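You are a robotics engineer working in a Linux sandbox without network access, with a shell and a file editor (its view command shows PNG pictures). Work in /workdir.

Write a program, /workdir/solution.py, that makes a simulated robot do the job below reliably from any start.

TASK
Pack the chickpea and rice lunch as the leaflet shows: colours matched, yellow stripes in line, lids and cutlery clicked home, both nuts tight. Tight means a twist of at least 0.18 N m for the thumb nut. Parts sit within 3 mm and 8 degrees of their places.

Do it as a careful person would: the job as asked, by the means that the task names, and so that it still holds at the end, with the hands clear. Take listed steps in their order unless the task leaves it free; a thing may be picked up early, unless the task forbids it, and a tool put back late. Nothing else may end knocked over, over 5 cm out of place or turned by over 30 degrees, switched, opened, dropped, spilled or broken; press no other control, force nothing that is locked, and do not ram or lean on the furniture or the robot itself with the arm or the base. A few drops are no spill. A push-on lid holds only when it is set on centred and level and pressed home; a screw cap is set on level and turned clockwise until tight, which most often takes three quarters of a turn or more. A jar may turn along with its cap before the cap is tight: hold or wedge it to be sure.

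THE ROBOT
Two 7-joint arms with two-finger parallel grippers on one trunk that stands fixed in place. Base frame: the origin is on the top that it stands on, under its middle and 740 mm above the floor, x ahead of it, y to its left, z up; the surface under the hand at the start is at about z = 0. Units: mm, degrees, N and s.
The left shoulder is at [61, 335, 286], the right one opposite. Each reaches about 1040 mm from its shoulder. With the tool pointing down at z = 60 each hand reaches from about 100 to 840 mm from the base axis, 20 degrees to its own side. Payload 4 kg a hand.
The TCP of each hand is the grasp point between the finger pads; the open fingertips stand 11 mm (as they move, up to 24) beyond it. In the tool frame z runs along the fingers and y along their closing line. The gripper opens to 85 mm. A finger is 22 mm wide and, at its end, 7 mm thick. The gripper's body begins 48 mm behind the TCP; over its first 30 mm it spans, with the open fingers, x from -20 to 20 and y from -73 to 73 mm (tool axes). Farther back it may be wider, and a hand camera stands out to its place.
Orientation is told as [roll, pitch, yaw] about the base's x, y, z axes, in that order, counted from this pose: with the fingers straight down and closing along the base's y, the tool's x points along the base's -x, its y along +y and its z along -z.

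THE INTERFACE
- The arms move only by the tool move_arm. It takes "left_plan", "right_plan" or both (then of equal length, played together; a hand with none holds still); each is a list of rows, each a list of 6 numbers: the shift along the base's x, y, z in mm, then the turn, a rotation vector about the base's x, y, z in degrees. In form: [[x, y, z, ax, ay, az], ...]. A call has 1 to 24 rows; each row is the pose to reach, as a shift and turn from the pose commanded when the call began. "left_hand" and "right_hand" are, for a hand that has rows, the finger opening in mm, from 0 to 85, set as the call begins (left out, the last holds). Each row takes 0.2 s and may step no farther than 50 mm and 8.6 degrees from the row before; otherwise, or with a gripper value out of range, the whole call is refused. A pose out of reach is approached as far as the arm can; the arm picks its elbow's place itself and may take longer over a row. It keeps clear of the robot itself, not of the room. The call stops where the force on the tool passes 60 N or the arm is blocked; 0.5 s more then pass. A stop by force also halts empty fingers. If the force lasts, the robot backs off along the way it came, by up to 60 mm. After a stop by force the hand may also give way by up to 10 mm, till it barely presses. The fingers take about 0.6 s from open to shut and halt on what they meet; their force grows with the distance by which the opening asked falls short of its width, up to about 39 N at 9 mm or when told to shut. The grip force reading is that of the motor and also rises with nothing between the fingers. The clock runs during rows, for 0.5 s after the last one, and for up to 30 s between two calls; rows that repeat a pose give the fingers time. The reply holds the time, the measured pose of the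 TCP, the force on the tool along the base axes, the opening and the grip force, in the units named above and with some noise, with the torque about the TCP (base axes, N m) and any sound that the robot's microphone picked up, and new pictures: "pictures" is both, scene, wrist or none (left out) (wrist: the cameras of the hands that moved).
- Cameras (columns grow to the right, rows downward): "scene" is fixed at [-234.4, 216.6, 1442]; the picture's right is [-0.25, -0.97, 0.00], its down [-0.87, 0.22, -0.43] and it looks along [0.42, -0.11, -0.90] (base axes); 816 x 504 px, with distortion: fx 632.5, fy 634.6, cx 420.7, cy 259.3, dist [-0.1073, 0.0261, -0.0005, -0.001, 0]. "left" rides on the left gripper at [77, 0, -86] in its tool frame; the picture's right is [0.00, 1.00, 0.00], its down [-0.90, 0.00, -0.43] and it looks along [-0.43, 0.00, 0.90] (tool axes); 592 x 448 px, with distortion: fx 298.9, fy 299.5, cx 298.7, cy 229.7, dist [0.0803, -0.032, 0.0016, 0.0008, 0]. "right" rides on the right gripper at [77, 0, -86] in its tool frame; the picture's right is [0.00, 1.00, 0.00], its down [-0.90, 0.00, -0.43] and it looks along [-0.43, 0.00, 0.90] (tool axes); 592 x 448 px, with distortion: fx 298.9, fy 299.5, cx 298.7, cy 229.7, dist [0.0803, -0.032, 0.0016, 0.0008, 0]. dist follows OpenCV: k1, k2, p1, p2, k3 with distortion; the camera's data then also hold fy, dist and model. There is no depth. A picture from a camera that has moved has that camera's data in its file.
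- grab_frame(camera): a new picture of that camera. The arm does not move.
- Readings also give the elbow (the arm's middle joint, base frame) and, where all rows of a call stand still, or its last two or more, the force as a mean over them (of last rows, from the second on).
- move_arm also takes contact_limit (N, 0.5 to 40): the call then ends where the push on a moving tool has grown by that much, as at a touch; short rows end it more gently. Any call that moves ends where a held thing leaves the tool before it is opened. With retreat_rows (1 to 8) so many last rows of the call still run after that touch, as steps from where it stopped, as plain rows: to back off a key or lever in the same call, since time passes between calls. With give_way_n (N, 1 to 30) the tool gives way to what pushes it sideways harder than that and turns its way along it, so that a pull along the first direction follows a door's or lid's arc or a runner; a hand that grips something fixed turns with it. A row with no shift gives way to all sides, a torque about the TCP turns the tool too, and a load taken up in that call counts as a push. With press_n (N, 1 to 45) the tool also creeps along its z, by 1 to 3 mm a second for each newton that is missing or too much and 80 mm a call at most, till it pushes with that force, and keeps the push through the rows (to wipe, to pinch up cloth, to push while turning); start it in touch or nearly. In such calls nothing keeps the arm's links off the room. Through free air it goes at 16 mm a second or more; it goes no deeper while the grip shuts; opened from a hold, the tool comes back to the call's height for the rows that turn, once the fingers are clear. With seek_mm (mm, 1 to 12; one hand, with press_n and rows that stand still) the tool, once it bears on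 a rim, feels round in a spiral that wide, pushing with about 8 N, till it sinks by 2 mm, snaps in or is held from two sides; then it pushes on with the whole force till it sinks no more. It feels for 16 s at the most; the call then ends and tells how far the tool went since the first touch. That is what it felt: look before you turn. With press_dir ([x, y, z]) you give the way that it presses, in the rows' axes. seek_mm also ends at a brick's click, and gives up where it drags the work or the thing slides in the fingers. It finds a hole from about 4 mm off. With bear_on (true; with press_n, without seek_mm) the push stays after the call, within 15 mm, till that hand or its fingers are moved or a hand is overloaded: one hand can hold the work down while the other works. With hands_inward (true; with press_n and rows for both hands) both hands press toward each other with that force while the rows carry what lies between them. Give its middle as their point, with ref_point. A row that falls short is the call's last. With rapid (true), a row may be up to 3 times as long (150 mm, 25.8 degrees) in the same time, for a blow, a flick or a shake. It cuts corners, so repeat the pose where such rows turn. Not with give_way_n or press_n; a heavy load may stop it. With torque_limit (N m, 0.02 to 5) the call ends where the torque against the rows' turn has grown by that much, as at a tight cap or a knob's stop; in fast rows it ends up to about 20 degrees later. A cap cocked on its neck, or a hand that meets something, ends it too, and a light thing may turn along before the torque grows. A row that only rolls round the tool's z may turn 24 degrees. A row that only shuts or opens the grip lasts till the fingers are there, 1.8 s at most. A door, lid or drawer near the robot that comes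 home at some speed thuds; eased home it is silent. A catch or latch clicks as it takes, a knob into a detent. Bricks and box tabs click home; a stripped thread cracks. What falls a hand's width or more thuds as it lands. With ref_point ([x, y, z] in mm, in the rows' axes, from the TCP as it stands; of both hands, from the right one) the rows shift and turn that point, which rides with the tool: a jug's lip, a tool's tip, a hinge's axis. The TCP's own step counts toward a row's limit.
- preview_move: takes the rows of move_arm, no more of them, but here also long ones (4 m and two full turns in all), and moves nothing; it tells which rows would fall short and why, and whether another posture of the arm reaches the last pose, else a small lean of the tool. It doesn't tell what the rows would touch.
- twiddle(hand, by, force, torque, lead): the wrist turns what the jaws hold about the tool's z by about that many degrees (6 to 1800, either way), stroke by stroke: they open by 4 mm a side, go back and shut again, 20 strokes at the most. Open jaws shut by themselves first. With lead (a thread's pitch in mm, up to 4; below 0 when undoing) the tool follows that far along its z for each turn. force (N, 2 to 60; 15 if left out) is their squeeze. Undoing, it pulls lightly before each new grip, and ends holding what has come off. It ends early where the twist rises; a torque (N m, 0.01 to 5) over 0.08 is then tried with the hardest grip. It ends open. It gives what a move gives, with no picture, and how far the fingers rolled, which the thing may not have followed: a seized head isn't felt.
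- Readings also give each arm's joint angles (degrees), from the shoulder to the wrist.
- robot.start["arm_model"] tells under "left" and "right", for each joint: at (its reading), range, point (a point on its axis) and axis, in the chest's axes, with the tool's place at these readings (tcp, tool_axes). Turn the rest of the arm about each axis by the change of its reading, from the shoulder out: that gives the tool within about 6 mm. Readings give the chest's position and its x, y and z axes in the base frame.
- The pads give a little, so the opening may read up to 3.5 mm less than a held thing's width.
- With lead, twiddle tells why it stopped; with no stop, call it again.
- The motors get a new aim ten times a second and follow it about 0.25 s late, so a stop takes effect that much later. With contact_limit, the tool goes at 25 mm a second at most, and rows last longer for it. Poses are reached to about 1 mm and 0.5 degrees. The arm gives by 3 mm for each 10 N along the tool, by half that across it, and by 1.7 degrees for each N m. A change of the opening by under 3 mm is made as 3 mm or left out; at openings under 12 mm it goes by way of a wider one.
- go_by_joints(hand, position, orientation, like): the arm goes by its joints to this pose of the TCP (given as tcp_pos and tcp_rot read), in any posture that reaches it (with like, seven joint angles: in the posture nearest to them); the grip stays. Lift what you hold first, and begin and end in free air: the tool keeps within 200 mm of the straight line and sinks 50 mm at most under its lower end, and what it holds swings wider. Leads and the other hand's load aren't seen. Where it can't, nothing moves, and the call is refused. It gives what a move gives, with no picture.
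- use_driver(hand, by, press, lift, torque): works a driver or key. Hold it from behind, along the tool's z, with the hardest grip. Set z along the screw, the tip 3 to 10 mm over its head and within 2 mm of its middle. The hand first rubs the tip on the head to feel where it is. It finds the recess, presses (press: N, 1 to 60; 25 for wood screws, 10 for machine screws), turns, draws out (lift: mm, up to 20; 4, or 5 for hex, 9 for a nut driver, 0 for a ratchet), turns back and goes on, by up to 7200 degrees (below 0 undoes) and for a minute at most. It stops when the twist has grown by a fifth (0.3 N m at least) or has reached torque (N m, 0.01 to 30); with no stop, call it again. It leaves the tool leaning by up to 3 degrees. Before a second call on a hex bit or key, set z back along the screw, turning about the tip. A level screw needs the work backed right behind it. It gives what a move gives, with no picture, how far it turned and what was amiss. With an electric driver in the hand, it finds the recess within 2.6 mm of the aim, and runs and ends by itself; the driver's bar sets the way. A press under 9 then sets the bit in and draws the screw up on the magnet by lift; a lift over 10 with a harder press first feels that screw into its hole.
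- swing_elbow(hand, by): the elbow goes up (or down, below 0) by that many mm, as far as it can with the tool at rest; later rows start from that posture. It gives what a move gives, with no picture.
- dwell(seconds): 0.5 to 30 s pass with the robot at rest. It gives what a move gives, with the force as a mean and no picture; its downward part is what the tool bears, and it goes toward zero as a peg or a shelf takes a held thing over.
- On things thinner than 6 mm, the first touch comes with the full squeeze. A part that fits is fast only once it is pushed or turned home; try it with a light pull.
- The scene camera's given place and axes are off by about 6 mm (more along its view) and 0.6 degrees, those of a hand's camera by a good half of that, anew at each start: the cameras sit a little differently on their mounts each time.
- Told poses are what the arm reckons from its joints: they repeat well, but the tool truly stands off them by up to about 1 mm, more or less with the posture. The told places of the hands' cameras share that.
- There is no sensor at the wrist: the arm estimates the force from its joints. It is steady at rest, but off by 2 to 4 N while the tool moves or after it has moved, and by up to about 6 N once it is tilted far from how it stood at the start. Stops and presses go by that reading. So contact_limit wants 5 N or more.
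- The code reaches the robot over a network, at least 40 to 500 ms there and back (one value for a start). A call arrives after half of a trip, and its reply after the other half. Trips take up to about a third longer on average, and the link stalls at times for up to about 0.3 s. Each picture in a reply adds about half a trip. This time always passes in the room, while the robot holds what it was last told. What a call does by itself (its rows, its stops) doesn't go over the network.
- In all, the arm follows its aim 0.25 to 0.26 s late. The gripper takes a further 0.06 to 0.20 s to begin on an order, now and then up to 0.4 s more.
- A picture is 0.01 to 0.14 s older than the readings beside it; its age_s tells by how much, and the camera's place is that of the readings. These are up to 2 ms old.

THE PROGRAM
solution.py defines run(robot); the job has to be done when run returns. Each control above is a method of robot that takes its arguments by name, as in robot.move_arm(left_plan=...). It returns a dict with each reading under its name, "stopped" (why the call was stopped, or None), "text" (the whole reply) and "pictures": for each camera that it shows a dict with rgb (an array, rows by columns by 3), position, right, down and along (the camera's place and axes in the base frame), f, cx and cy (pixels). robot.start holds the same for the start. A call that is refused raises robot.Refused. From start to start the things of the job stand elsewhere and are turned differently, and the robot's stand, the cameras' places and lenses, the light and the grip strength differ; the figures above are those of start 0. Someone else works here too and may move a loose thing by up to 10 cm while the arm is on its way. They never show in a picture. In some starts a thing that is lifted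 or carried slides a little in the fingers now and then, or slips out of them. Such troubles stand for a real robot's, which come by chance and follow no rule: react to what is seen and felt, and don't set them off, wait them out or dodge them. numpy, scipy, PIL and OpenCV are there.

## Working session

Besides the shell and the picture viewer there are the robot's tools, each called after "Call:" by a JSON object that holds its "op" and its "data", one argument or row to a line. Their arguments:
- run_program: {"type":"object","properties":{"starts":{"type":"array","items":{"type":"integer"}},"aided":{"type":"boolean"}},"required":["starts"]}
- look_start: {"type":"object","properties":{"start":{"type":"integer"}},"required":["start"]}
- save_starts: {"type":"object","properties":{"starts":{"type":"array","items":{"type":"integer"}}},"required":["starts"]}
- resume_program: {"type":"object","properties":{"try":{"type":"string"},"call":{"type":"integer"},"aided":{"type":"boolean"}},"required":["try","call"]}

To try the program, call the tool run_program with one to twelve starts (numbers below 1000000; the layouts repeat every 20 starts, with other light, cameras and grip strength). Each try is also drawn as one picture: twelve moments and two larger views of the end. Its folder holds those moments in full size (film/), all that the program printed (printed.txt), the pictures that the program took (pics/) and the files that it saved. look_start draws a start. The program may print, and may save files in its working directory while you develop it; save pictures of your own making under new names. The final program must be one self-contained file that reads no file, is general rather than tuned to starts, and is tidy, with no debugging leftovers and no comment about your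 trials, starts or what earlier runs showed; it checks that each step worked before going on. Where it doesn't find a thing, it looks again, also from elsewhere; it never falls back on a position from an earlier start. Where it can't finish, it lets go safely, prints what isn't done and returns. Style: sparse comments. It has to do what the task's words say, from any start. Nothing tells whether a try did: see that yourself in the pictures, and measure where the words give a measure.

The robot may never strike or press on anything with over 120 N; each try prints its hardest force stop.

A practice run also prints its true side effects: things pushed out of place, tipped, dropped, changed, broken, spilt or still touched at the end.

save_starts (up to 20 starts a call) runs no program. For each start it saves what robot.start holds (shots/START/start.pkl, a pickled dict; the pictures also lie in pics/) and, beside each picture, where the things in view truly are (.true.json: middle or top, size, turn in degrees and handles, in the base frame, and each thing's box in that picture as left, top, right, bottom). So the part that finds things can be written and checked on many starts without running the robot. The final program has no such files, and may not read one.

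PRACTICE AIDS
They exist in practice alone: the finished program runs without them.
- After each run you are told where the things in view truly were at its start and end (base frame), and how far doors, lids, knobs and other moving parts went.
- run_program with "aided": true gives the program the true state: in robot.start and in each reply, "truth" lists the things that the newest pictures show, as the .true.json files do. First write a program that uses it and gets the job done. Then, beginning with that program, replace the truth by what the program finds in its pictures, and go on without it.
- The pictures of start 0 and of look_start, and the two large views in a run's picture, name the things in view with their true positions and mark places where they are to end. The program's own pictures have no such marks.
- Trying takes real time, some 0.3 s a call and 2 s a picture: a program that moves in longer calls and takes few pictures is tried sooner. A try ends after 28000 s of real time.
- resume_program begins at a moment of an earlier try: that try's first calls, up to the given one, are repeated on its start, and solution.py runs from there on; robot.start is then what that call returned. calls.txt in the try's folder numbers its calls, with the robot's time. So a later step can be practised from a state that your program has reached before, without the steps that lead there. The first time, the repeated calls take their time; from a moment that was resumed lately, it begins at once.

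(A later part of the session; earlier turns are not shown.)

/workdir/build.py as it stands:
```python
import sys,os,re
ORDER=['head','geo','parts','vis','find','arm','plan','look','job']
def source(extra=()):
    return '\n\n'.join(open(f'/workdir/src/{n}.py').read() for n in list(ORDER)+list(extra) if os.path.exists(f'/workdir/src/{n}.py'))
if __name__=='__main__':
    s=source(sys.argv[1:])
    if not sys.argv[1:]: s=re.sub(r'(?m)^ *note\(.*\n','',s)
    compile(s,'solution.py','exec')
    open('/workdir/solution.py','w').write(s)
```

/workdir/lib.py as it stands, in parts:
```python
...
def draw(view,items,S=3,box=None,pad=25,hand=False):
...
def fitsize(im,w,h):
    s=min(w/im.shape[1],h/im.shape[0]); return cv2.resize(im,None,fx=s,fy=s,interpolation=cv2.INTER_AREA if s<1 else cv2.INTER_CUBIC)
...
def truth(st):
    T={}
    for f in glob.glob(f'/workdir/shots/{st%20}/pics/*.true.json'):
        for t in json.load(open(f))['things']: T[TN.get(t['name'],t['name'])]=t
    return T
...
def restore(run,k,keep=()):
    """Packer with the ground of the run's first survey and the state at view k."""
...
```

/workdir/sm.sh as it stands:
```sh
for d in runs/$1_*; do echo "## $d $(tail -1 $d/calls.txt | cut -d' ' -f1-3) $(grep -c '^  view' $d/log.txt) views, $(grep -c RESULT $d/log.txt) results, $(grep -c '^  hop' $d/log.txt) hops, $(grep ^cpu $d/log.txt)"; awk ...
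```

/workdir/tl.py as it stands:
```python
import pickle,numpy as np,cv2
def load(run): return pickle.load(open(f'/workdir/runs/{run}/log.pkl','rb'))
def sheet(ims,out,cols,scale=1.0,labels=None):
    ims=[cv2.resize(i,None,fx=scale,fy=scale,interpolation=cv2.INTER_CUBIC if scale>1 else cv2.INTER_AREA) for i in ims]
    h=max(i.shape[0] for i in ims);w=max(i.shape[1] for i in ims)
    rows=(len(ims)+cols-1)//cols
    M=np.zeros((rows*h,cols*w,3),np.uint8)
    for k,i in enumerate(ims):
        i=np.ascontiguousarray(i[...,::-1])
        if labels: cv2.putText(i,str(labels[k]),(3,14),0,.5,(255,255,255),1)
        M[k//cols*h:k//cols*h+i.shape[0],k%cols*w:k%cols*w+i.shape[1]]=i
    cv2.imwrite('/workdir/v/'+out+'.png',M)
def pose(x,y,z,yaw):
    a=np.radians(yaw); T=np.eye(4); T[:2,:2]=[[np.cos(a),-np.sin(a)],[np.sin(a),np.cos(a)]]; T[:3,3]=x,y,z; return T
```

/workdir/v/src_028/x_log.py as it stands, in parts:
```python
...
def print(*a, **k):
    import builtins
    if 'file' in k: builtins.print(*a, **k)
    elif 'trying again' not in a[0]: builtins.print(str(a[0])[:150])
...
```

Call:
{"op": "run_program", "data": {
  "starts": [86,87,88,89,90,91,92,93,94]
}}

```text
start 86: the program ran to its end; ended at 1335 s after 720 calls; force stops 0; side effects: none; picture: runs/028_start86/film.png
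truly, at the start (base frame, mm): deep lunch tier middle [415.0, 217.0, 70.0], turned -90.0 degrees; rice tub middle [227.0, 659.0, 29.0], turned 19.0 degrees; chickpea tub middle [249.0, 518.0, 29.0], turned -88.0 degrees; shallow lunch tier middle [463.0, 485.0, 28.0], turned 19.0 degrees; cilantro pot middle [152.0, -253.0, 15.0], turned -8.0 degrees; lemon pot middle [147.0, 2.0, 21.0], turned 77.0 degrees; yogurt pot middle [288.0, -73.0, 21.0], turned -11.0 degrees; chili pot middle [280.0, -15.0, 21.0], turned -90.0 degrees; lunch box cover middle [414.0, -83.0, 24.0], turned -90.0 degrees; rice tub lid middle [248.0, 343.0, 12.0], turned -92.0 degrees; chickpea tub lid middle [248.0, 431.0, 12.0], turned -92.0 degrees; green pot cap middle [216.0, -13.0, 12.0], turned -125.0 degrees; yellow pot cap middle [137.0, -158.0, 12.0], turned 69.0 degrees; blue pot cap middle [141.0, 212.0, 12.0], turned 166.0 degrees; orange pot cap middle [256.0, 92.0, 12.0], turned 22.0 degrees; lunch spoon middle [196.0, 199.0, 12.0], turned -90.0 degrees
truly, at the end (base frame, mm): deep lunch tier middle [415.0, 219.0, 70.0], turned -91.0 degrees; shallow lunch tier middle [415.0, 218.0, 90.0], turned -91.0 degrees; lunch box cover middle [415.0, 219.0, 130.0], turned -91.0 degrees; lunch spoon middle [379.0, 220.0, 123.0], turned -91.0 degrees; lunch fork middle [451.0, 219.0, 123.0], turned -91.0 degrees; thumb nut middle [413.0, 113.0, 127.0], turned 167.0 degrees; thumb nut middle [417.0, 325.0, 127.0], turned -29.0 degrees; brown carton left wall middle [65.0, -757.0, 9.0], turned to 2.0 degrees (shut 90.0, open 0.0); brown carton left top flap middle [155.0, -757.0, 9.0], turned to 0.0 degrees (shut 90.0, open 0.0); brown carton front top flap middle [159.0, -793.0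, 2.0], turned to 0.0 degrees (shut 90.0, open 0.0); brown carton left bottom flap middle [-25.0, -757.0, 9.0], turned to 0.0 degrees (shut 90.0, open 0.0); brown carton front bottom flap middle [-29.0, -793.0, 2.0], turned to 0.0 degrees (shut 90.0, open 0.0); address label middle [170.0, -542.0, 75.0], turned -90.0 degrees; brown carton back wall middle [65.0, -962.0, 12.0], turned to 178.0 degrees (shut 90.0, open 0.0); brown carton back top flap middle [159.0, -962.0, 12.0], turned to 0.0 degrees (shut 90.0, open 0.0); chickpea carton middle [-2.0, -592.0, 21.0], turned 0.0 degrees
truly, parts that move: brown carton left wall turns from 90 (shut) to 0 (open) degrees: 2 at the start, 2 to 2 on the way, 2 at the end; brown carton left top flap turns from 90 (shut) to 0 (open) degrees: 0 at the start, 0 to 0 on the way, 0 at the end; brown carton front top flap turns from 90 (shut) to 0 (open) degrees: 0 at the start, 0 to 0 on the way, 0 at the end; brown carton left bottom flap turns from 90 (shut) to 0 (open) degrees: 0 at the start, 0 to 0 on the way, 0 at the end; brown carton front bottom flap turns from 90 (shut) to 0 (open) degrees: 0 at the start, 0 to 0 on the way, 0 at the end; brown carton back wall turns from 90 (shut) to 0 (open) degrees: 178 at the start, 178 to 178 on the way, 178 at the end; brown carton back top flap turns from 90 (shut) to 0 (open) degrees: 0 at the start, 0 to 0 on the way, 0 at the end
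The lunch is packed.

start 87: the program ran to its end; ended at 1354 s after 698 calls; force stops 0; side effects: none; picture: runs/028_start87/film.png
truly, at the start (base frame, mm): deep lunch tier middle [473.0, 160.0, 70.0], turned -90.0 degrees; rice tub middle [281.0, 596.0, 29.0], turned -89.0 degrees; chickpea tub middle [311.0, 430.0, 29.0], turned 175.0 degrees; shallow lunch tier middle [533.0, 461.0, 28.0], turned -67.0 degrees; cilantro pot middle [335.0, -120.0, 21.0], turned -15.0 degrees; lemon pot middle [403.0, -302.0, 15.0], turned 153.0 degrees; yogurt pot middle [335.0, -266.0, 21.0], turned 3.0 degrees; chili pot middle [201.0, 74.0, 21.0], turned 148.0 degrees; lunch box cover middle [475.0, -140.0, 24.0], turned -90.0 degrees; rice tub lid middle [345.0, 316.0, 12.0], turned -102.0 degrees; chickpea tub lid middle [179.0, 392.0, 11.0], turned 100.0 degrees; green pot cap middle [311.0, -21.0, 12.0], turned -149.0 degrees; yellow pot cap middle [197.0, -250.0, 12.0], turned -104.0 degrees; blue pot cap middle [174.0, -59.0, 9.0], turned 52.0 degrees; orange pot cap middle [278.0, -184.0, 12.0], turned 75.0 degrees; lunch spoon middle [255.0, 141.0, 12.0], turned -90.0 degrees
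truly, at the end (base frame, mm): deep lunch tier middle [474.0, 160.0, 70.0], turned -90.0 degrees; shallow lunch tier middle [475.0, 160.0, 90.0], turned -90.0 degrees; lunch box cover middle [475.0, 160.0, 130.0], turned -90.0 degrees; lunch spoon middle [439.0, 161.0, 123.0], turned -91.0 degrees; lunch fork middle [511.0, 161.0, 123.0], turned -90.0 degrees; thumb nut middle [475.0, 266.0, 127.0], turned 163.0 degrees; thumb nut middle [473.0, 54.0, 127.0], turned -143.0 degrees; leaflet middle [-150.0, 876.0, 363.0], turned -179.0 degrees; brown carton left wall middle [115.0, -807.0, 9.0], turned to 2.0 degrees (shut 90.0, open 0.0); brown carton left bottom flap middle [25.0, -807.0, 9.0], turned to 0.0 degrees (shut 90.0, open 0.0); address label middle [220.0, -592.0, 75.0], turned -90.0 degrees; brown carton front bottom flap middle [21.0, -843.0, 2.0], turned to 0.0 degrees (shut 90.0, open 0.0); brown carton left top flap middle [205.0, -807.0, 9.0], turned to 0.0 degrees (shut 90.0, open 0.0); chickpea carton middle [48.0, -643.0, 21.0], turned 0.0 degrees; brown carton front top flap middle [209.0, -843.0, 2.0], turned to 0.0 degrees (shut 90.0, open 0.0); label feeder middle [246.0, -593.0, 38.0], turned -90.0 degrees
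truly, parts that move: brown carton left wall turns from 90 (shut) to 0 (open) degrees: 2 at the start, 2 to 2 on the way, 2 at the end; brown carton left bottom flap turns from 90 (shut) to 0 (open) degrees: 0 at the start, 0 to 0 on the way, 0 at the end; brown carton front bottom flap turns from 90 (shut) to 0 (open) degrees: 0 at the start, 0 to 0 on the way, 0 at the end; brown carton left top flap turns from 90 (shut) to 0 (open) degrees: 0 at the start, 0 to 0 on the way, 0 at the end; brown carton front top flap turns from 90 (shut) to 0 (open) degrees: 0 at the start, 0 to 0 on the way, 0 at the end
The lunch is packed.

start 88: the program ran to its end; ended at 1546 s after 688 calls; force stops 0; side effects: none; picture: runs/028_start88/film.png
truly, at the start (base frame, mm): deep lunch tier middle [475.0, 191.0, 70.0], turned -90.0 degrees; rice tub middle [275.0, 621.0, 29.0], turned 134.0 degrees; chickpea tub middle [334.0, 471.0, 29.0], turned -35.0 degrees; shallow lunch tier middle [515.0, 526.0, 28.0], turned -100.0 degrees; cilantro pot middle [352.0, -137.0, 21.0], turned 4.0 degrees; lemon pot middle [419.0, 28.0, 21.0], turned -150.0 degrees; yogurt pot middle [361.0, -202.0, 21.0], turned 138.0 degrees; chili pot middle [219.0, -298.0, 15.0], turned -124.0 degrees; lunch box cover middle [480.0, -174.0, 24.0], turned -97.0 degrees; rice tub lid middle [179.0, 201.0, 10.0], turned 7.0 degrees; chickpea tub lid middle [181.0, 447.0, 11.0], turned -84.0 degrees; green pot cap middle [193.0, -2.0, 12.0], turned 12.0 degrees; yellow pot cap middle [194.0, 99.0, 12.0], turned -120.0 degrees; blue pot cap middle [348.0, -25.0, 12.0], turned -62.0 degrees; orange pot cap middle [261.0, -3.0, 12.0], turned -9.0 degrees; lunch spoon middle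 [257.0, 172.0, 12.0], turned -90.0 degrees
truly, at the end (base frame, mm): deep lunch tier middle [476.0, 192.0, 70.0], turned -90.0 degrees; shallow lunch tier middle [476.0, 191.0, 90.0], turned -90.0 degrees; lunch box cover middle [476.0, 191.0, 130.0], turned -90.0 degrees; lunch spoon middle [440.0, 192.0, 123.0], turned -90.0 degrees; lunch fork middle [512.0, 192.0, 123.0], turned -90.0 degrees; thumb nut middle [475.0, 86.0, 127.0], turned -42.0 degrees; thumb nut middle [477.0, 298.0, 127.0], turned 45.0 degrees; leaflet middle [-150.0, 876.0, 363.0], turned -179.0 degrees; brown carton left wall middle [115.0, -807.0, 9.0], turned to 2.0 degrees (shut 90.0, open 0.0); brown carton left bottom flap middle [25.0, -807.0, 9.0], turned to 0.0 degrees (shut 90.0, open 0.0); address label middle [220.0, -592.0, 75.0], turned -90.0 degrees; brown carton front bottom flap middle [21.0, -843.0, 2.0], turned to 0.0 degrees (shut 90.0, open 0.0); brown carton left top flap middle [205.0, -807.0, 9.0], turned to 0.0 degrees (shut 90.0, open 0.0); chickpea carton middle [48.0, -643.0, 21.0], turned 0.0 degrees; brown carton front top flap middle [209.0, -843.0, 2.0], turned to 0.0 degrees (shut 90.0, open 0.0); label feeder middle [246.0, -593.0, 38.0], turned -90.0 degrees
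truly, parts that move: brown carton left wall turns from 90 (shut) to 0 (open) degrees: 2 at the start, 2 to 2 on the way, 2 at the end; brown carton left bottom flap turns from 90 (shut) to 0 (open) degrees: 0 at the start, 0 to 0 on the way, 0 at the end; brown carton front bottom flap turns from 90 (shut) to 0 (open) degrees: 0 at the start, 0 to 0 on the way, 0 at the end; brown carton left top flap turns from 90 (shut) to 0 (open) degrees: 0 at the start, 0 to 0 on the way, 0 at the end; brown carton front top flap turns from 90 (shut) to 0 (open) degrees: 0 at the start, 0 to 0 on the way, 0 at the end
The lunch is packed.

start 89: the program ran to its end; ended at 1421 s after 709 calls; force stops 0; side effects: none; picture: runs/028_start89/film.png
truly, at the start (base frame, mm): deep lunch tier middle [473.0, 160.0, 70.0], turned -90.0 degrees; rice tub middle [328.0, 626.0, 27.0], turned 136.0 degrees; chickpea tub middle [182.0, 305.0, 28.0], turned 51.0 degrees; shallow lunch tier middle [520.0, 456.0, 28.0], turned 167.0 degrees; cilantro pot middle [323.0, -178.0, 21.0], turned -177.0 degrees; lemon pot middle [377.0, 0.0, 21.0], turned 160.0 degrees; yogurt pot middle [343.0, -253.0, 21.0], turned -26.0 degrees; chili pot middle [178.0, -158.0, 19.0], turned 138.0 degrees; lunch box cover middle [475.0, -140.0, 24.0], turned -90.0 degrees; rice tub lid middle [305.0, 285.0, 12.0], turned -92.0 degrees; chickpea tub lid middle [252.0, 482.0, 12.0], turned -102.0 degrees; green pot cap middle [183.0, 66.0, 10.0], turned -103.0 degrees; yellow pot cap middle [240.0, -254.0, 12.0], turned 104.0 degrees; blue pot cap middle [179.0, -15.0, 10.0], turned 27.0 degrees; orange pot cap middle [330.0, -66.0, 12.0], turned -169.0 degrees; lunch spoon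 middle [253.0, 108.0, 12.0], turned 78.0 degrees
truly, at the end (base frame, mm): deep lunch tier middle [473.0, 160.0, 70.0], turned -91.0 degrees; shallow lunch tier middle [473.0, 160.0, 90.0], turned -91.0 degrees; lunch box cover middle [473.0, 160.0, 130.0], turned -91.0 degrees; lunch spoon middle [437.0, 161.0, 123.0], turned -91.0 degrees; lunch fork middle [509.0, 160.0, 123.0], turned -91.0 degrees; thumb nut middle [474.0, 266.0, 127.0], turned 124.0 degrees; thumb nut middle [471.0, 54.0, 127.0], turned -66.0 degrees; leaflet middle [-150.0, 876.0, 363.0], turned -179.0 degrees; brown carton left wall middle [115.0, -807.0, 9.0], turned to 2.0 degrees (shut 90.0, open 0.0); brown carton left bottom flap middle [25.0, -807.0, 9.0], turned to 0.0 degrees (shut 90.0, open 0.0); address label middle [220.0, -592.0, 75.0], turned -90.0 degrees; brown carton front bottom flap middle [21.0, -843.0, 2.0], turned to 0.0 degrees (shut 90.0, open 0.0); brown carton left top flap middle [205.0, -807.0, 9.0], turned to 0.0 degrees (shut 90.0, open 0.0); chickpea carton middle [48.0, -643.0, 21.0], turned 0.0 degrees; brown carton front top flap middle [209.0, -843.0, 2.0], turned to 0.0 degrees (shut 90.0, open 0.0); label feeder middle [246.0, -593.0, 38.0], turned -90.0 degrees
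truly, parts that move: brown carton left wall turns from 90 (shut) to 0 (open) degrees: 2 at the start, 2 to 2 on the way, 2 at the end; brown carton left bottom flap turns from 90 (shut) to 0 (open) degrees: 0 at the start, 0 to 0 on the way, 0 at the end; brown carton front bottom flap turns from 90 (shut) to 0 (open) degrees: 0 at the start, 0 to 0 on the way, 0 at the end; brown carton left top flap turns from 90 (shut) to 0 (open) degrees: 0 at the start, 0 to 0 on the way, 0 at the end; brown carton front top flap turns from 90 (shut) to 0 (open) degrees: 0 at the start, 0 to 0 on the way, 0 at the end
The lunch is packed.

start 90: the program ran to its end; ended at 1452 s after 714 calls; force stops 0; side effects: none; picture: runs/028_start90/film.png
truly, at the start (base frame, mm): deep lunch tier middle [472.0, 160.0, 70.0], turned 89.0 degrees; rice tub middle [253.0, 676.0, 27.0], turned 117.0 degrees; chickpea tub middle [200.0, 470.0, 29.0], turned -113.0 degrees; shallow lunch tier middle [544.0, 392.0, 28.0], turned 19.0 degrees; cilantro pot middle [177.0, 79.0, 19.0], turned 30.0 degrees; lemon pot middle [336.0, 40.0, 21.0], turned -74.0 degrees; yogurt pot middle [342.0, -235.0, 20.0], turned -136.0 degrees; chili pot middle [262.0, -254.0, 15.0], turned -107.0 degrees; lunch box cover middle [475.0, -90.0, 24.0], turned -90.0 degrees; rice tub lid middle [305.0, 335.0, 12.0], turned -92.0 degrees; chickpea tub lid middle [350.0, 433.0, 12.0], turned -179.0 degrees; green pot cap middle [344.0, -104.0, 12.0], turned -83.0 degrees; yellow pot cap middle [187.0, -191.0, 11.0], turned 132.0 degrees; blue pot cap middle [382.0, -22.0, 12.0], turned 180.0 degrees; orange pot cap middle [225.0, -100.0, 12.0], turned -179.0 degrees; lunch spoon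 middle [221.0, 196.0, 12.0], turned 35.0 degrees
truly, at the end (base frame, mm): deep lunch tier middle [473.0, 162.0, 70.0], turned 89.0 degrees; shallow lunch tier middle [473.0, 162.0, 90.0], turned 89.0 degrees; lunch box cover middle [473.0, 162.0, 130.0], turned 88.0 degrees; lunch spoon middle [509.0, 160.0, 123.0], turned 88.0 degrees; lunch fork middle [437.0, 162.0, 123.0], turned 88.0 degrees; thumb nut middle [476.0, 268.0, 127.0], turned -15.0 degrees; thumb nut middle [470.0, 56.0, 127.0], turned 133.0 degrees; leaflet middle [-150.0, 923.0, 363.0], turned 180.0 degrees; brown carton left wall middle [115.0, -757.0, 9.0], turned to 2.0 degrees (shut 90.0, open 0.0); brown carton left bottom flap middle [25.0, -757.0, 9.0], turned to 0.0 degrees (shut 90.0, open 0.0); brown carton middle [115.0, -793.0, 2.0], turned -90.0 degrees; brown carton front bottom flap middle [21.0, -793.0, 2.0], turned to 0.0 degrees (shut 90.0, open 0.0); brown carton left top flap middle [205.0, -757.0, 9.0], turned to 0.0 degrees (shut 90.0, open 0.0); brown carton front top flap middle [209.0, -793.0, 2.0], turned to 0.0 degrees (shut 90.0, open 0.0); brown carton back wall middle [115.0, -962.0, 12.0], turned to 178.0 degrees (shut 90.0, open 0.0); chickpea carton middle [48.0, -592.0, 21.0], turned 0.0 degrees
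truly, parts that move: brown carton left wall turns from 90 (shut) to 0 (open) degrees: 2 at the start, 2 to 2 on the way, 2 at the end; brown carton left bottom flap turns from 90 (shut) to 0 (open) degrees: 0 at the start, 0 to 0 on the way, 0 at the end; brown carton front bottom flap turns from 90 (shut) to 0 (open) degrees: 0 at the start, 0 to 0 on the way, 0 at the end; brown carton left top flap turns from 90 (shut) to 0 (open) degrees: 0 at the start, 0 to 0 on the way, 0 at the end; brown carton front top flap turns from 90 (shut) to 0 (open) degrees: 0 at the start, 0 to 0 on the way, 0 at the end; brown carton back wall turns from 90 (shut) to 0 (open) degrees: 178 at the start, 178 to 178 on the way, 178 at the end
The lunch is packed.

start 91: the program ran to its end; ended at 1660 s after 789 calls; force stops 0; side effects: none; picture: runs/028_start91/film.png
truly, at the start (base frame, mm): deep lunch tier middle [423.0, 110.0, 70.0], turned -90.0 degrees; rice tub middle [201.0, 534.0, 29.0], turned -22.0 degrees; chickpea tub middle [255.0, 410.0, 29.0], turned -88.0 degrees; shallow lunch tier middle [444.0, 365.0, 28.0], turned 98.0 degrees; cilantro pot middle [235.0, -309.0, 21.0], turned 8.0 degrees; lemon pot middle [247.0, -206.0, 21.0], turned 122.0 degrees; yogurt pot middle [313.0, -246.0, 21.0], turned -30.0 degrees; chili pot middle [129.0, 46.0, 19.0], turned 96.0 degrees; lunch box cover middle [425.0, -190.0, 24.0], turned -90.0 degrees; rice tub lid middle [294.0, 229.0, 12.0], turned 75.0 degrees; chickpea tub lid middle [255.0, 323.0, 12.0], turned -92.0 degrees; green pot cap middle [143.0, -302.0, 12.0], turned 1.0 degrees; yellow pot cap middle [177.0, -216.0, 12.0], turned 111.0 degrees; blue pot cap middle [275.0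, 137.0, 12.0], turned 110.0 degrees; orange pot cap middle [137.0, -132.0, 11.0], turned -14.0 degrees; lunch spoon middle [133.0, 196.0, 10.0], turned -102.0 degrees
truly, at the end (base frame, mm): deep lunch tier middle [423.0, 110.0, 70.0], turned -90.0 degrees; shallow lunch tier middle [423.0, 110.0, 90.0], turned -90.0 degrees; lunch box cover middle [423.0, 110.0, 130.0], turned -91.0 degrees; lunch spoon middle [387.0, 111.0, 123.0], turned -91.0 degrees; lunch fork middle [459.0, 110.0, 123.0], turned -90.0 degrees; thumb nut middle [422.0, 4.0, 127.0], turned 112.0 degrees; thumb nut middle [424.0, 216.0, 127.0], turned -156.0 degrees; leaflet middle [-200.0, 823.0, 363.0], turned 180.0 degrees; address label middle [170.0, -642.0, 75.0], turned -90.0 degrees; brown carton left wall middle [65.0, -857.0, 9.0], turned to 2.0 degrees (shut 90.0, open 0.0); brown carton left top flap middle [155.0, -857.0, 9.0], turned to 0.0 degrees (shut 90.0, open 0.0); chickpea carton middle [-2.0, -692.0, 21.0], turned 0.0 degrees; label feeder middle [196.0, -643.0, 38.0], turned -90.0 degrees; brown carton middle [65.0, -893.0, 2.0], turned -90.0 degrees; brown carton left bottom flap middle [-25.0, -857.0, 9.0], turned to 0.0 degrees (shut 90.0, open 0.0); brown carton front top flap middle [159.0, -893.0, 2.0], turned to 0.0 degrees (shut 90.0, open 0.0)
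truly, parts that move: brown carton left wall turns from 90 (shut) to 0 (open) degrees: 2 at the start, 2 to 2 on the way, 2 at the end; brown carton left top flap turns from 90 (shut) to 0 (open) degrees: 0 at the start, 0 to 0 on the way, 0 at the end; brown carton left bottom flap turns from 90 (shut) to 0 (open) degrees: 0 at the start, 0 to 0 on the way, 0 at the end; brown carton front top flap turns from 90 (shut) to 0 (open) degrees: 0 at the start, 0 to 0 on the way, 0 at the end
The lunch is packed.

start 92: the program ran to its end; ended at 1407 s after 696 calls; force stops 0; side effects: none; picture: runs/028_start92/film.png
truly, at the start (base frame, mm): deep lunch tier middle [473.0, 160.0, 70.0], turned -90.0 degrees; chickpea tub middle [172.0, 220.0, 27.0], turned 8.0 degrees; shallow lunch tier middle [521.0, 399.0, 28.0], turned 3.0 degrees; cilantro pot middle [384.0, -171.0, 21.0], turned 178.0 degrees; lemon pot middle [363.0, -229.0, 21.0], turned -60.0 degrees; yogurt pot middle [297.0, -296.0, 18.0], turned 81.0 degrees; chili pot middle [373.0, 71.0, 21.0], turned 7.0 degrees; lunch box cover middle [481.0, -178.0, 24.0], turned 89.0 degrees; rice tub lid middle [278.0, 499.0, 12.0], turned -88.0 degrees; chickpea tub lid middle [266.0, 392.0, 12.0], turned -4.0 degrees; green pot cap middle [198.0, 15.0, 12.0], turned -59.0 degrees; yellow pot cap middle [188.0, -298.0, 9.0], turned -16.0 degrees; blue pot cap middle [205.0, -73.0, 12.0], turned -142.0 degrees; orange pot cap middle [176.0, -164.0, 9.0], turned -51.0 degrees; lunch spoon middle [211.0, 100.0, 12.0], turned 5.0 degrees; lunch fork middle [315.0, 141.0, 12.0], turned -90.0 degrees
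truly, at the end (base frame, mm): deep lunch tier middle [473.0, 161.0, 70.0], turned -91.0 degrees; shallow lunch tier middle [473.0, 161.0, 90.0], turned -91.0 degrees; lunch box cover middle [473.0, 161.0, 130.0], turned -91.0 degrees; lunch spoon middle [437.0, 162.0, 123.0], turned -91.0 degrees; lunch fork middle [509.0, 161.0, 123.0], turned -91.0 degrees; thumb nut middle [474.0, 267.0, 127.0], turned 157.0 degrees; thumb nut middle [472.0, 55.0, 127.0], turned -20.0 degrees; leaflet middle [-153.0, 876.0, 363.0], turned -179.0 degrees; brown carton left wall middle [115.0, -807.0, 9.0], turned to 2.0 degrees (shut 90.0, open 0.0); brown carton left bottom flap middle [25.0, -807.0, 9.0], turned to 0.0 degrees (shut 90.0, open 0.0); address label middle [220.0, -592.0, 75.0], turned -90.0 degrees; brown carton front bottom flap middle [21.0, -843.0, 2.0], turned to 0.0 degrees (shut 90.0, open 0.0); brown carton left top flap middle [205.0, -807.0, 9.0], turned to 0.0 degrees (shut 90.0, open 0.0); chickpea carton middle [48.0, -643.0, 21.0], turned 0.0 degrees; brown carton front top flap middle [209.0, -843.0, 2.0], turned to 0.0 degrees (shut 90.0, open 0.0); label feeder middle [246.0, -593.0, 38.0], turned -90.0 degrees
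truly, parts that move: brown carton left wall turns from 90 (shut) to 0 (open) degrees: 2 at the start, 2 to 2 on the way, 2 at the end; brown carton left bottom flap turns from 90 (shut) to 0 (open) degrees: 0 at the start, 0 to 0 on the way, 0 at the end; brown carton front bottom flap turns from 90 (shut) to 0 (open) degrees: 0 at the start, 0 to 0 on the way, 0 at the end; brown carton left top flap turns from 90 (shut) to 0 (open) degrees: 0 at the start, 0 to 0 on the way, 0 at the end; brown carton front top flap turns from 90 (shut) to 0 (open) degrees: 0 at the start, 0 to 0 on the way, 0 at the end
The lunch is packed.

start 93: the program ran to its end; ended at 1641 s after 794 calls; force stops 0; side effects: none; picture: runs/028_start93/film.png
truly, at the start (base frame, mm): deep lunch tier middle [473.0, 160.0, 70.0], turned -90.0 degrees; rice tub middle [328.0, 602.0, 29.0], turned 53.0 degrees; chickpea tub middle [305.0, 460.0, 29.0], turned -88.0 degrees; shallow lunch tier middle [547.0, 458.0, 28.0], turned 7.0 degrees; cilantro pot middle [281.0, 34.0, 21.0], turned 36.0 degrees; lemon pot middle [343.0, -148.0, 21.0], turned -58.0 degrees; yogurt pot middle [173.0, -190.0, 18.0], turned -143.0 degrees; chili pot middle [375.0, -69.0, 21.0], turned -136.0 degrees; lunch box cover middle [475.0, -140.0, 24.0], turned -90.0 degrees; rice tub lid middle [179.0, 227.0, 11.0], turned -87.0 degrees; chickpea tub lid middle [305.0, 373.0, 12.0], turned -92.0 degrees; green pot cap middle [192.0, -64.0, 12.0], turned 47.0 degrees; yellow pot cap middle [463.0, -304.0, 6.0], turned -7.0 degrees; blue pot cap middle [313.0, -297.0, 9.0], turned -103.0 degrees; orange pot cap middle [231.0, -267.0, 12.0], turned -21.0 degrees; lunch spoon middle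 [182.0, 58.0, 9.0], turned -93.0 degrees
truly, at the end (base frame, mm): deep lunch tier middle [473.0, 161.0, 70.0], turned -90.0 degrees; shallow lunch tier middle [473.0, 161.0, 90.0], turned -90.0 degrees; lunch box cover middle [472.0, 161.0, 130.0], turned -90.0 degrees; lunch spoon middle [436.0, 162.0, 123.0], turned -90.0 degrees; lunch fork middle [508.0, 161.0, 123.0], turned -90.0 degrees; thumb nut middle [473.0, 267.0, 127.0], turned -153.0 degrees; thumb nut middle [473.0, 55.0, 127.0], turned -92.0 degrees; brown carton left wall middle [115.0, -807.0, 9.0], turned to 2.0 degrees (shut 90.0, open 0.0); brown carton left bottom flap middle [25.0, -807.0, 9.0], turned to 0.0 degrees (shut 90.0, open 0.0); brown carton middle [115.0, -843.0, 2.0], turned -90.0 degrees; address label middle [220.0, -592.0, 75.0], turned -90.0 degrees; brown carton front bottom flap middle [21.0, -843.0, 2.0], turned to 0.0 degrees (shut 90.0, open 0.0); brown carton left top flap middle [205.0, -807.0, 9.0], turned to 0.0 degrees (shut 90.0, open 0.0); chickpea carton middle [48.0, -643.0, 21.0], turned 0.0 degrees; brown carton front top flap middle [209.0, -843.0, 2.0], turned to 0.0 degrees (shut 90.0, open 0.0); label feeder middle [246.0, -593.0, 38.0], turned -90.0 degrees
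truly, parts that move: brown carton left wall turns from 90 (shut) to 0 (open) degrees: 2 at the start, 2 to 2 on the way, 2 at the end; brown carton left bottom flap turns from 90 (shut) to 0 (open) degrees: 0 at the start, 0 to 0 on the way, 0 at the end; brown carton front bottom flap turns from 90 (shut) to 0 (open) degrees: 0 at the start, 0 to 0 on the way, 0 at the end; brown carton left top flap turns from 90 (shut) to 0 (open) degrees: 0 at the start, 0 to 0 on the way, 0 at the end; brown carton front top flap turns from 90 (shut) to 0 (open) degrees: 0 at the start, 0 to 0 on the way, 0 at the end
The lunch is packed.

start 94: the program ran to its end; ended at 1700 s after 742 calls; force stops 0; side effects: none; picture: runs/028_start94/film.png
truly, at the start (base frame, mm): deep lunch tier middle [473.0, 160.0, 70.0], turned -90.0 degrees; rice tub middle [236.0, 559.0, 29.0], turned -35.0 degrees; chickpea tub middle [305.0, 460.0, 29.0], turned -88.0 degrees; shallow lunch tier middle [495.0, 427.0, 28.0], turned -55.0 degrees; cilantro pot middle [184.0, -125.0, 20.0], turned 49.0 degrees; lemon pot middle [207.0, 104.0, 21.0], turned -1.0 degrees; yogurt pot middle [255.0, -204.0, 21.0], turned 137.0 degrees; chili pot middle [474.0, -71.0, 21.0], turned 41.0 degrees; lunch box cover middle [446.0, -247.0, 24.0], turned 75.0 degrees; rice tub lid middle [187.0, 249.0, 11.0], turned -13.0 degrees; chickpea tub lid middle [305.0, 373.0, 12.0], turned -92.0 degrees; green pot cap middle [187.0, -262.0, 10.0], turned -81.0 degrees; yellow pot cap middle [194.0, -7.0, 12.0], turned -160.0 degrees; blue pot cap middle [381.0, -18.0, 12.0], turned -120.0 degrees; orange pot cap middle [301.0, -293.0, 9.0], turned 133.0 degrees; lunch spoon middle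 [255.0, 246.0, 12.0], turned -91.0 degrees
truly, at the end (base frame, mm): deep lunch tier middle [474.0, 161.0, 70.0], turned -90.0 degrees; shallow lunch tier middle [474.0, 161.0, 90.0], turned -90.0 degrees; lunch box cover middle [473.0, 161.0, 130.0], turned -90.0 degrees; lunch spoon middle [437.0, 162.0, 123.0], turned -91.0 degrees; lunch fork middle [509.0, 161.0, 123.0], turned -91.0 degrees; thumb nut middle [475.0, 267.0, 127.0], turned 110.0 degrees; thumb nut middle [473.0, 55.0, 127.0], turned -71.0 degrees; leaflet middle [-158.0, 877.0, 363.0], turned -179.0 degrees; brown carton left wall middle [115.0, -807.0, 9.0], turned to 2.0 degrees (shut 90.0, open 0.0); brown carton left bottom flap middle [25.0, -807.0, 9.0], turned to 0.0 degrees (shut 90.0, open 0.0); brown carton middle [115.0, -843.0, 2.0], turned -90.0 degrees; address label middle [220.0, -592.0, 75.0], turned -90.0 degrees; brown carton front bottom flap middle [21.0, -843.0, 2.0], turned to 0.0 degrees (shut 90.0, open 0.0); brown carton left top flap middle [205.0, -807.0, 9.0], turned to 0.0 degrees (shut 90.0, open 0.0); chickpea carton middle [48.0, -643.0, 21.0], turned 0.0 degrees; brown carton front top flap middle [209.0, -843.0, 2.0], turned to 0.0 degrees (shut 90.0, open 0.0)
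truly, parts that move: brown carton left wall turns from 90 (shut) to 0 (open) degrees: 2 at the start, 2 to 2 on the way, 2 at the end; brown carton left bottom flap turns from 90 (shut) to 0 (open) degrees: 0 at the start, 0 to 0 on the way, 0 at the end; brown carton front bottom flap turns from 90 (shut) to 0 (open) degrees: 0 at the start, 0 to 0 on the way, 0 at the end; brown carton left top flap turns from 90 (shut) to 0 (open) degrees: 0 at the start, 0 to 0 on the way, 0 at the end; brown carton front top flap turns from 90 (shut) to 0 (open) degrees: 0 at the start, 0 to 0 on the way, 0 at the end
The lunch is packed.
```

```bash
cd /workdir; cp solution.py v/sol_028.py; bash sm.sh 028 14; grep -h 'slipped' runs/02[1-8]_*/log.txt | sort | uniq -c
```

```text
## runs/028_start86 720 1335.2 s 165 views, 16 results, 22 hops, cpu 88.83
   [blue cap]   call 394 move_arm stopped in row 7 (right hand): the held thing left the tool; the commanded pose is now the measured one []
   [blue cap] TROUBLE the blue cap slipped out of the fingers
   [blue cap] located blue cap [143.4 213.5 4.6 y-1.2 t3.0]
   [nut 9.21] put down nut [304.2 51.4 34.4 y120.1 t10.0]
## runs/028_start87 698 1354.2 s 163 views, 16 results, 18 hops, cpu 77.84
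   [red tub] TROUBLE the red tub is not where it was
   [red tub] located red tub [376.4 427.6 1.9 y166.9 t0.5]
   [nut 10.00] put down nut [403.6 -23.9 35.4 y135.1 t20.1]
## runs/028_start88 688 1545.9 s 159 views, 16 results, 18 hops, cpu 78.99
   [nut 9.76] put down nut [555.2 373.4 34.6 y-74.9 t9.9]
## runs/028_start89 709 1421.3 s 164 views, 16 results, 18 hops, cpu 92.95
   [yellow cap] TROUBLE the yellow cap is not between the fingers
   [yellow cap] located yellow cap [296.3 -174.0 4.4 y0.2 t1.5]
   [nut 9.21] put down nut [404.9 -23.0 34.5 y105.1 t10.0]
## runs/028_start90 714 1451.6 s 163 views, 16 results, 18 hops, cpu 86.90
   [nut 10.00] put down nut [327.5 23.8 34.9 y-150.0 t19.9]
   [nut 11.94] put down nut [402.5 346.2 37.9 y-120.1 t29.8]
## runs/028_start91 789 1659.4 s 183 views, 16 results, 18 hops, cpu 110.16
   [red tub] put down red tub [283.7 24.8 55.6 y-179.7 t13.2]
   [yellow pot] put down yellow pot [280.8 24.8 48.0 y-179.9 t0.5]
   [green cap] TROUBLE the green cap is not where it was
   [green cap] located green cap [143.0 -301.9 4.0 y-0.1 t2.2]
   [nut 0.62] put down nut [280.8 51.3 32.4 y-120.0 t1.2]
   [nut 0.29] put down nut [280.7 50.2 30.5 y15.0 t1.7]
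   [spoon 12.63] put down spoon [244.5 168.1 34.5 y-60.5 t19.8]
## runs/028_start92 696 1406.5 s 163 views, 16 results, 18 hops, cpu 77.99
   [white tub] TROUBLE the white tub is not where it was
   [white tub] located white tub [339.3 659.2 -0.6 y5.4 t1.1]
   [nut 11.91] put down nut [426.6 369.0 35.5 y-120.0 t29.9]
## runs/028_start93 794 1640.5 s 184 views, 16 results, 18 hops, cpu 81.13
   [spoon 12.40] TROUBLE the grip missed the spoon
   [spoon 12.40] located spoon [184.9 57.4 0.5 y-91.6 t12.4]
   [spoon 4.45] TROUBLE the grip missed the spoon
   [spoon 4.45] located spoon [182.8 58.8 -1.0 y-91.6 t6.9]
   [spoon 4.44] TROUBLE the grip missed the spoon
   [spoon 4.44] located spoon [186.2 57.1 -0.7 y-90.3 t11.7]
   [spoon 5.11] TROUBLE the spoon is not between the fingers
   [spoon 5.11] located spoon [183.9 59.0 -2.5 y-89.9 t7.0]
   [spoon 4.45] TROUBLE the grip missed the spoon
   [spoon 4.45] located spoon [183.9 58.9 -3.0 y-90.1 t7.9]
   [spoon 5.15] put down spoon [329.3 145.7 37.4 y-90.4 t9.6]
## runs/028_start94 742 1699.6 s 171 views, 16 results, 18 hops, cpu 78.44
   [green cap]   call 408 move_arm stopped in row 5 (left hand): the held thing left the tool; the commanded pose is now the measured one []
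   [green cap] TROUBLE the green cap slipped out of the fingers
   [green cap] located green cap [201.6 -256.3 5.4 y0.2 t1.6]
   [green cap]   call 428 move_arm stopped in row 6 (left hand): the held thing left the tool; the commanded pose is now the measured one []
   [green cap] TROUBLE the green cap slipped out of the fingers
   [green cap] located green cap [214.8 -239.1 5.0 y0.0 t2.9]
   [nut 13.94] put down nut [398.6 -18.4 37.9 y-45.2 t39.8]
      1 TROUBLE the blue cap slipped out of the fingers
      1 TROUBLE the blue pot slipped out of the fingers
      1 TROUBLE the cover slipped out of the fingers
      2 TROUBLE the fork slipped out of the fingers
      3 TROUBLE the green cap slipped out of the fingers
      1 TROUBLE the green pot slipped out of the fingers
      1 TROUBLE the nut slipped out of the fingers
      1 TROUBLE the orange cap slipped out of the fingers
      2 TROUBLE the red lid slipped out of the fingers
      1 TROUBLE the shallow slipped out of the fingers
      4 TROUBLE the white tub slipped out of the fingers
```

```bash
cd /workdir; for r in 021_start33 023_start53 025_start73 028_start93; do echo "#### $r"; n=$(grep -n '===== spoon' runs/$r/log.txt | head -1 | cut -d: -f1); tail -n +$n runs/$r/log.txt | grep -E '=====|measure|before|^grip|TROUBLE|located|put down|^held|view.* (left|right) \[[0-9.]+ [-0-9.]+ [23][0-9]\.' | cut -c1-150 | head -44; done; python3 -c "
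from lib import *
print(truth(13)['spoon'])"
```

```text
#### 021_start33
===== spoon 4.80 left [-23.0 0.0 39.4 y180.0 t0.0] True
measure spoon [178.7 59.6 0.6 y-91.7 t23.1] 0.63 [181.3 59.5 0.0 y-92.3 t0.0] 0.51
  view 161 call 698 left [194.0 79.7 35.3 y88.2 t23.1] (0.64 -0.36 1.49) [30, 41, -23, 120, 0, 38, 42]
before [0.0 -0.9 0.0 y-0.5 t0.0] 0.49
grip spoon 0.00 26.50 [-0.9, 0.8, 1.1]
TROUBLE the grip missed the spoon
located spoon [177.2 58.3 2.1 y-89.1 t4.0]
===== spoon 2.84 right [-23.0 0.0 32.2 y-0.0 t0.0] True
measure spoon [177.9 58.2 1.4 y-89.5 t1.0] 0.83 [178.0 57.9 0.0 y-89.5 t0.0] 0.78
  view 166 call 719 right [177.7 82.0 31.7 y-89.5 t1.2] (-0.23 0.33 -0.54) [66, 41, -12, 108, 13, 34, 4]
before [0.1 0.1 -0.0 y0.0 t0.0] 0.76
grip spoon 13.90 33.20 [2.2, -0.3, 1.0]
  view 167 call 720 right [177.7 82.3 32.1 y-89.5 t1.1] (-0.23 0.63 -0.14) [66, 41, -12, 108, 13, 34, 4]
held (-0.66 0.01 -0.12) 0.82
#### 023_start53
===== spoon 4.00 right [-23.0 0.0 28.3 y-0.0 t0.0] True
measure spoon [184.9 57.2 8.4 y-94.4 t40.5] 0.75 [180.4 59.7 6.0 y-92.0 t0.0] 0.59 False
TROUBLE the right arm cannot lift the spoon like this
===== spoon 2.93 left [-24.7 0.0 29.8 y180.0 t10.0] True
TROUBLE the left arm cannot get there
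===== spoon 3.65 right [-23.0 0.0 28.3 y-0.0 t0.0] True
TROUBLE the right arm cannot get there
===== spoon 4.12 right [-20.3 0.0 30.6 y-0.0 t20.0] True
TROUBLE the right arm cannot get there
===== spoon 4.62 left [-24.7 0.0 29.8 y180.0 t10.0] True
TROUBLE the left arm cannot get there
===== spoon 5.98 right [-20.3 0.0 30.6 y-0.0 t20.0] True
TROUBLE the right arm cannot get there
===== spoon 7.54 right [-20.3 -0.0 30.6 y180.0 t20.0] True
TROUBLE the right arm cannot get there
===== spoon 7.87 left [-16.0 -0.0 30.5 y180.0 t30.0] True
TROUBLE the left arm cannot get there
===== spoon 9.17 left [-16.0 -0.0 30.5 y180.0 t30.0] True
TROUBLE the left arm cannot get there
===== spoon 9.24 right [-20.3 -0.0 30.6 y180.0 t20.0] True
TROUBLE the right arm cannot get there
===== spoon 13.60 right [-25.7 0.0 30.6 y-0.0 t20.0] False
measure spoon [184.2 56.5 1.8 y-92.7 t41.6] 0.58 [179.8 57.9 -0.0 y-92.1 t0.0] 0.45 False
TROUBLE the fingers met something at the spoon
TROUBLE the right arm cannot get there
TROUBLE the right arm cannot get there
TROUBLE the right arm cannot get there
TROUBLE the right arm cannot get there
TROUBLE the right arm cannot get there
TROUBLE the right arm cannot get there
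TROUBLE the right arm cannot get there
TROUBLE the right arm cannot get there
TROUBLE the right arm cannot get there
TROUBLE the right arm cannot get there
TROUBLE the right arm cannot get there
TROUBLE the right arm cannot get there
TROUBLE the right arm cannot get there
#### 025_start73
===== spoon 12.92 right [-23.0 0.0 28.3 y-0.0 t0.0] 25.00 False
measure spoon [186.2 59.1 3.3 y-92.0 t38.5] 0.65 [182.5 63.1 6.0 y-92.3 t0.0] 0.45 False
  view 165 call 725 right [178.3 82.8 29.0 y-92.6 t13.3] (-0.07 0.21 -0.45) [84, 40, 0, 112, 27, 30, -20]
before [0.7 0.3 0.0 y-0.0 t0.0] 0.42 False 0.50
grip spoon 14.80 30.10 [-0.5, -0.8, 3.2]
  view 166 call 726 right [177.8 83.3 30.9 y-92.6 t13.3] (-0.57 0.71 1.45) [84, 40, 0, 112, 27, 30, -20]
held (-0.53 0.51 1.55)
put down spoon [329.5 148.5 35.8 y-90.4 t0.2]
===== spoon 0.95 right [-23.0 0.0 26.3 y-0.0 t0.0] 0.00 True
measure spoon [330.4 125.1 4.8 y-90.4 t0.6] 0.97 [330.4 125.4 6.0 y-90.4 t0.0] 0.96 True
  view 169 call 743 right [330.7 148.0 32.6 y-90.1 t0.1] (0.17 -0.44 0.32) [54, 51, -12, 83, 13, 48, 20]
before [0.5 0.1 0.0 y0.0 t0.0] 0.88 False 0.57
grip spoon 14.00 30.60 [0.2, 0.4, -0.2]
  view 170 call 744 right [330.8 148.1 32.8 y-90.1 t0.1] (0.27 -0.34 0.52) [54, 51, -12, 83, 13, 48, 20]
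held (-0.27 0.26 0.51)
#### 028_start93
===== spoon 12.40 right [-23.0 0.0 28.3 y-0.0 t0.0] 25.00 False
measure spoon [184.7 58.1 6.2 y-94.2 t21.4] 0.62 [182.1 60.9 6.0 y-92.2 t0.0] 0.48 False
  view 150 call 655 right [179.8 79.6 33.8 y-93.5 t9.5] (-0.52 -0.35 0.00) [84, 38, 6, 114, 13, 26, -5]
before [-1.4 -0.4 0.0 y0.6 t0.0] 0.56 False 0.63
grip spoon 0.00 26.10 [-5.2, -0.7, 6.7]
TROUBLE the grip missed the spoon
located spoon [184.9 57.4 0.5 y-91.6 t12.4]
===== spoon 4.45 left [-24.7 0.0 29.8 y180.0 t10.0] 0.00 True
measure spoon [181.5 55.8 7.8 y-90.9 t3.5] 0.69 [182.2 56.5 6.0 y-90.9 t0.0] 0.66 False
  view 155 call 676 left [183.6 78.4 34.0 y89.1 t3.4] (0.18 -0.51 0.06) [46, 32, -20, 135, 26, 17, 4]
before [-1.3 1.5 -0.0 y1.4 t0.0] 0.34 False 0.54
grip spoon 0.00 26.60 [0.0, 2.5, 15.9]
TROUBLE the grip missed the spoon
located spoon [182.8 58.8 -1.0 y-91.6 t6.9]
===== spoon 4.44 right [-23.0 0.0 28.3 y-0.0 t0.0] 0.00 True
measure spoon [185.5 57.4 7.5 y-93.4 t26.4] 0.76 [182.6 60.5 6.0 y-90.9 t0.0] 0.55 False
  view 160 call 698 right [178.7 79.5 34.0 y-92.7 t14.4] (0.35 0.30 -0.39) [80, 39, -6, 115, 39, 28, -32]
before [-0.7 -0.7 0.0 y0.9 t0.0] 0.79 False 0.61
grip spoon 0.00 25.50 [-3.1, -1.9, 11.6]
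TROUBLE the grip missed the spoon
located spoon [186.2 57.1 -0.7 y-90.3 t11.7]
===== spoon 5.11 left [-24.7 0.0 29.8 y180.0 t10.0] 0.00 True
measure spoon [182.3 54.5 9.0 y-89.4 t9.8] 0.65 [184.1 55.9 6.0 y-89.5 t0.0] 0.55 False
  view 165 call 720 left [185.9 77.2 35.6 y-89.3 t9.8] (-0.67 0.05 0.44) [54, 32, -1, 131, -18, 24, -129]
before [-4.5 2.5 -0.0 y-0.4 t0.0] 0.54 False 0.80
TROUBLE the spoon is not between the fingers
located spoon [183.9 59.0 -2.5 y-89.9 t7.0]
===== spoon 4.45 left [-24.7 0.0 29.8 y180.0 t10.0] 0.00 True
measure spoon [186.8 55.0 7.5 y-89.2 t12.2] 0.52 [184.7 55.6 6.0 y-89.4 t0.0] 0.48 False
  view 170 call 737 left [180.5 79.8 35.3 y91.2 t16.3] (-0.02 0.69 0.16) [75, 34, -6, 131, 36, 29, -26]
before [-1.1 -1.8 -0.0 y0.5 t0.0] 0.44 False 0.71
grip spoon 0.00 22.70 [-3.4, 1.2, 16.3]
TROUBLE the grip missed the spoon
located spoon [183.9 58.9 -3.0 y-90.1 t7.9]
===== spoon 5.15 right [-24.7 0.0 29.8 y-0.0 t10.0] 0.00 True
measure spoon [189.1 56.5 4.2 y-91.9 t34.8] 0.61 [185.5 59.0 6.0 y-89.3 t0.0] 0.50 False
  view 175 call 758 right [181.5 77.0 33.8 y-90.7 t13.2] (-0.16 -0.34 0.07) [86, 43, 7, 104, 9, 42, 1]
before [-0.6 0.2 0.0 y0.3 t0.0] 0.37 False 0.38
grip spoon 14.70 32.90 [-2.6, -0.4, 1.1]
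  view 176 call 759 right [180.0 77.3 34.9 y-90.7 t13.1] (-1.66 -0.04 1.17) [86, 42, 7, 104, 9, 42, 1]
held (0.94 0.74 1.40)
put down spoon [329.3 145.7 37.4 y-90.4 t9.6]
===== spoon 0.89 right [-23.0 0.0 26.3 y-0.0 t0.0] 0.00 True
measure spoon [332.7 125.0 5.3 y-89.1 t0.4] 0.97 [332.7 125.2 6.0 y-89.1 t0.0] 0.97 True
{'name': 'lunch spoon', 'centre': [182.0, 58.0, 9.0], 'size': [130.0, 29.0, 11.0], 'yaw': -93.0, 'tilt': 42, 'foot_top_z': [-5.0, 23.0]}
```

```bash
cd /workdir; cat > t27.py <<'E'
from lib import *
J,h,V=restore('028_start93',150,(148,149,150,153,154,155,158,159,160))
sp=next(p for p in J.parts if p.kind=='spoon'); ims=[]
D=pickle.load(open('runs/028_start93/views.pkl','rb'))
for k,v in zip((148,149,150,153,154,155,158,159,160),V):
    pose=[q for n,q,_ in D[150 if k<151 else 155 if k<156 else 160]['parts'] if n=='spoon'][0]
    ims.append(fitsize(draw(v,[(sp,pose,[])],4,pad=30),200,620))
sheet(ims,'a',9)
E
python3 t27.py
```

```text
(no output)
```

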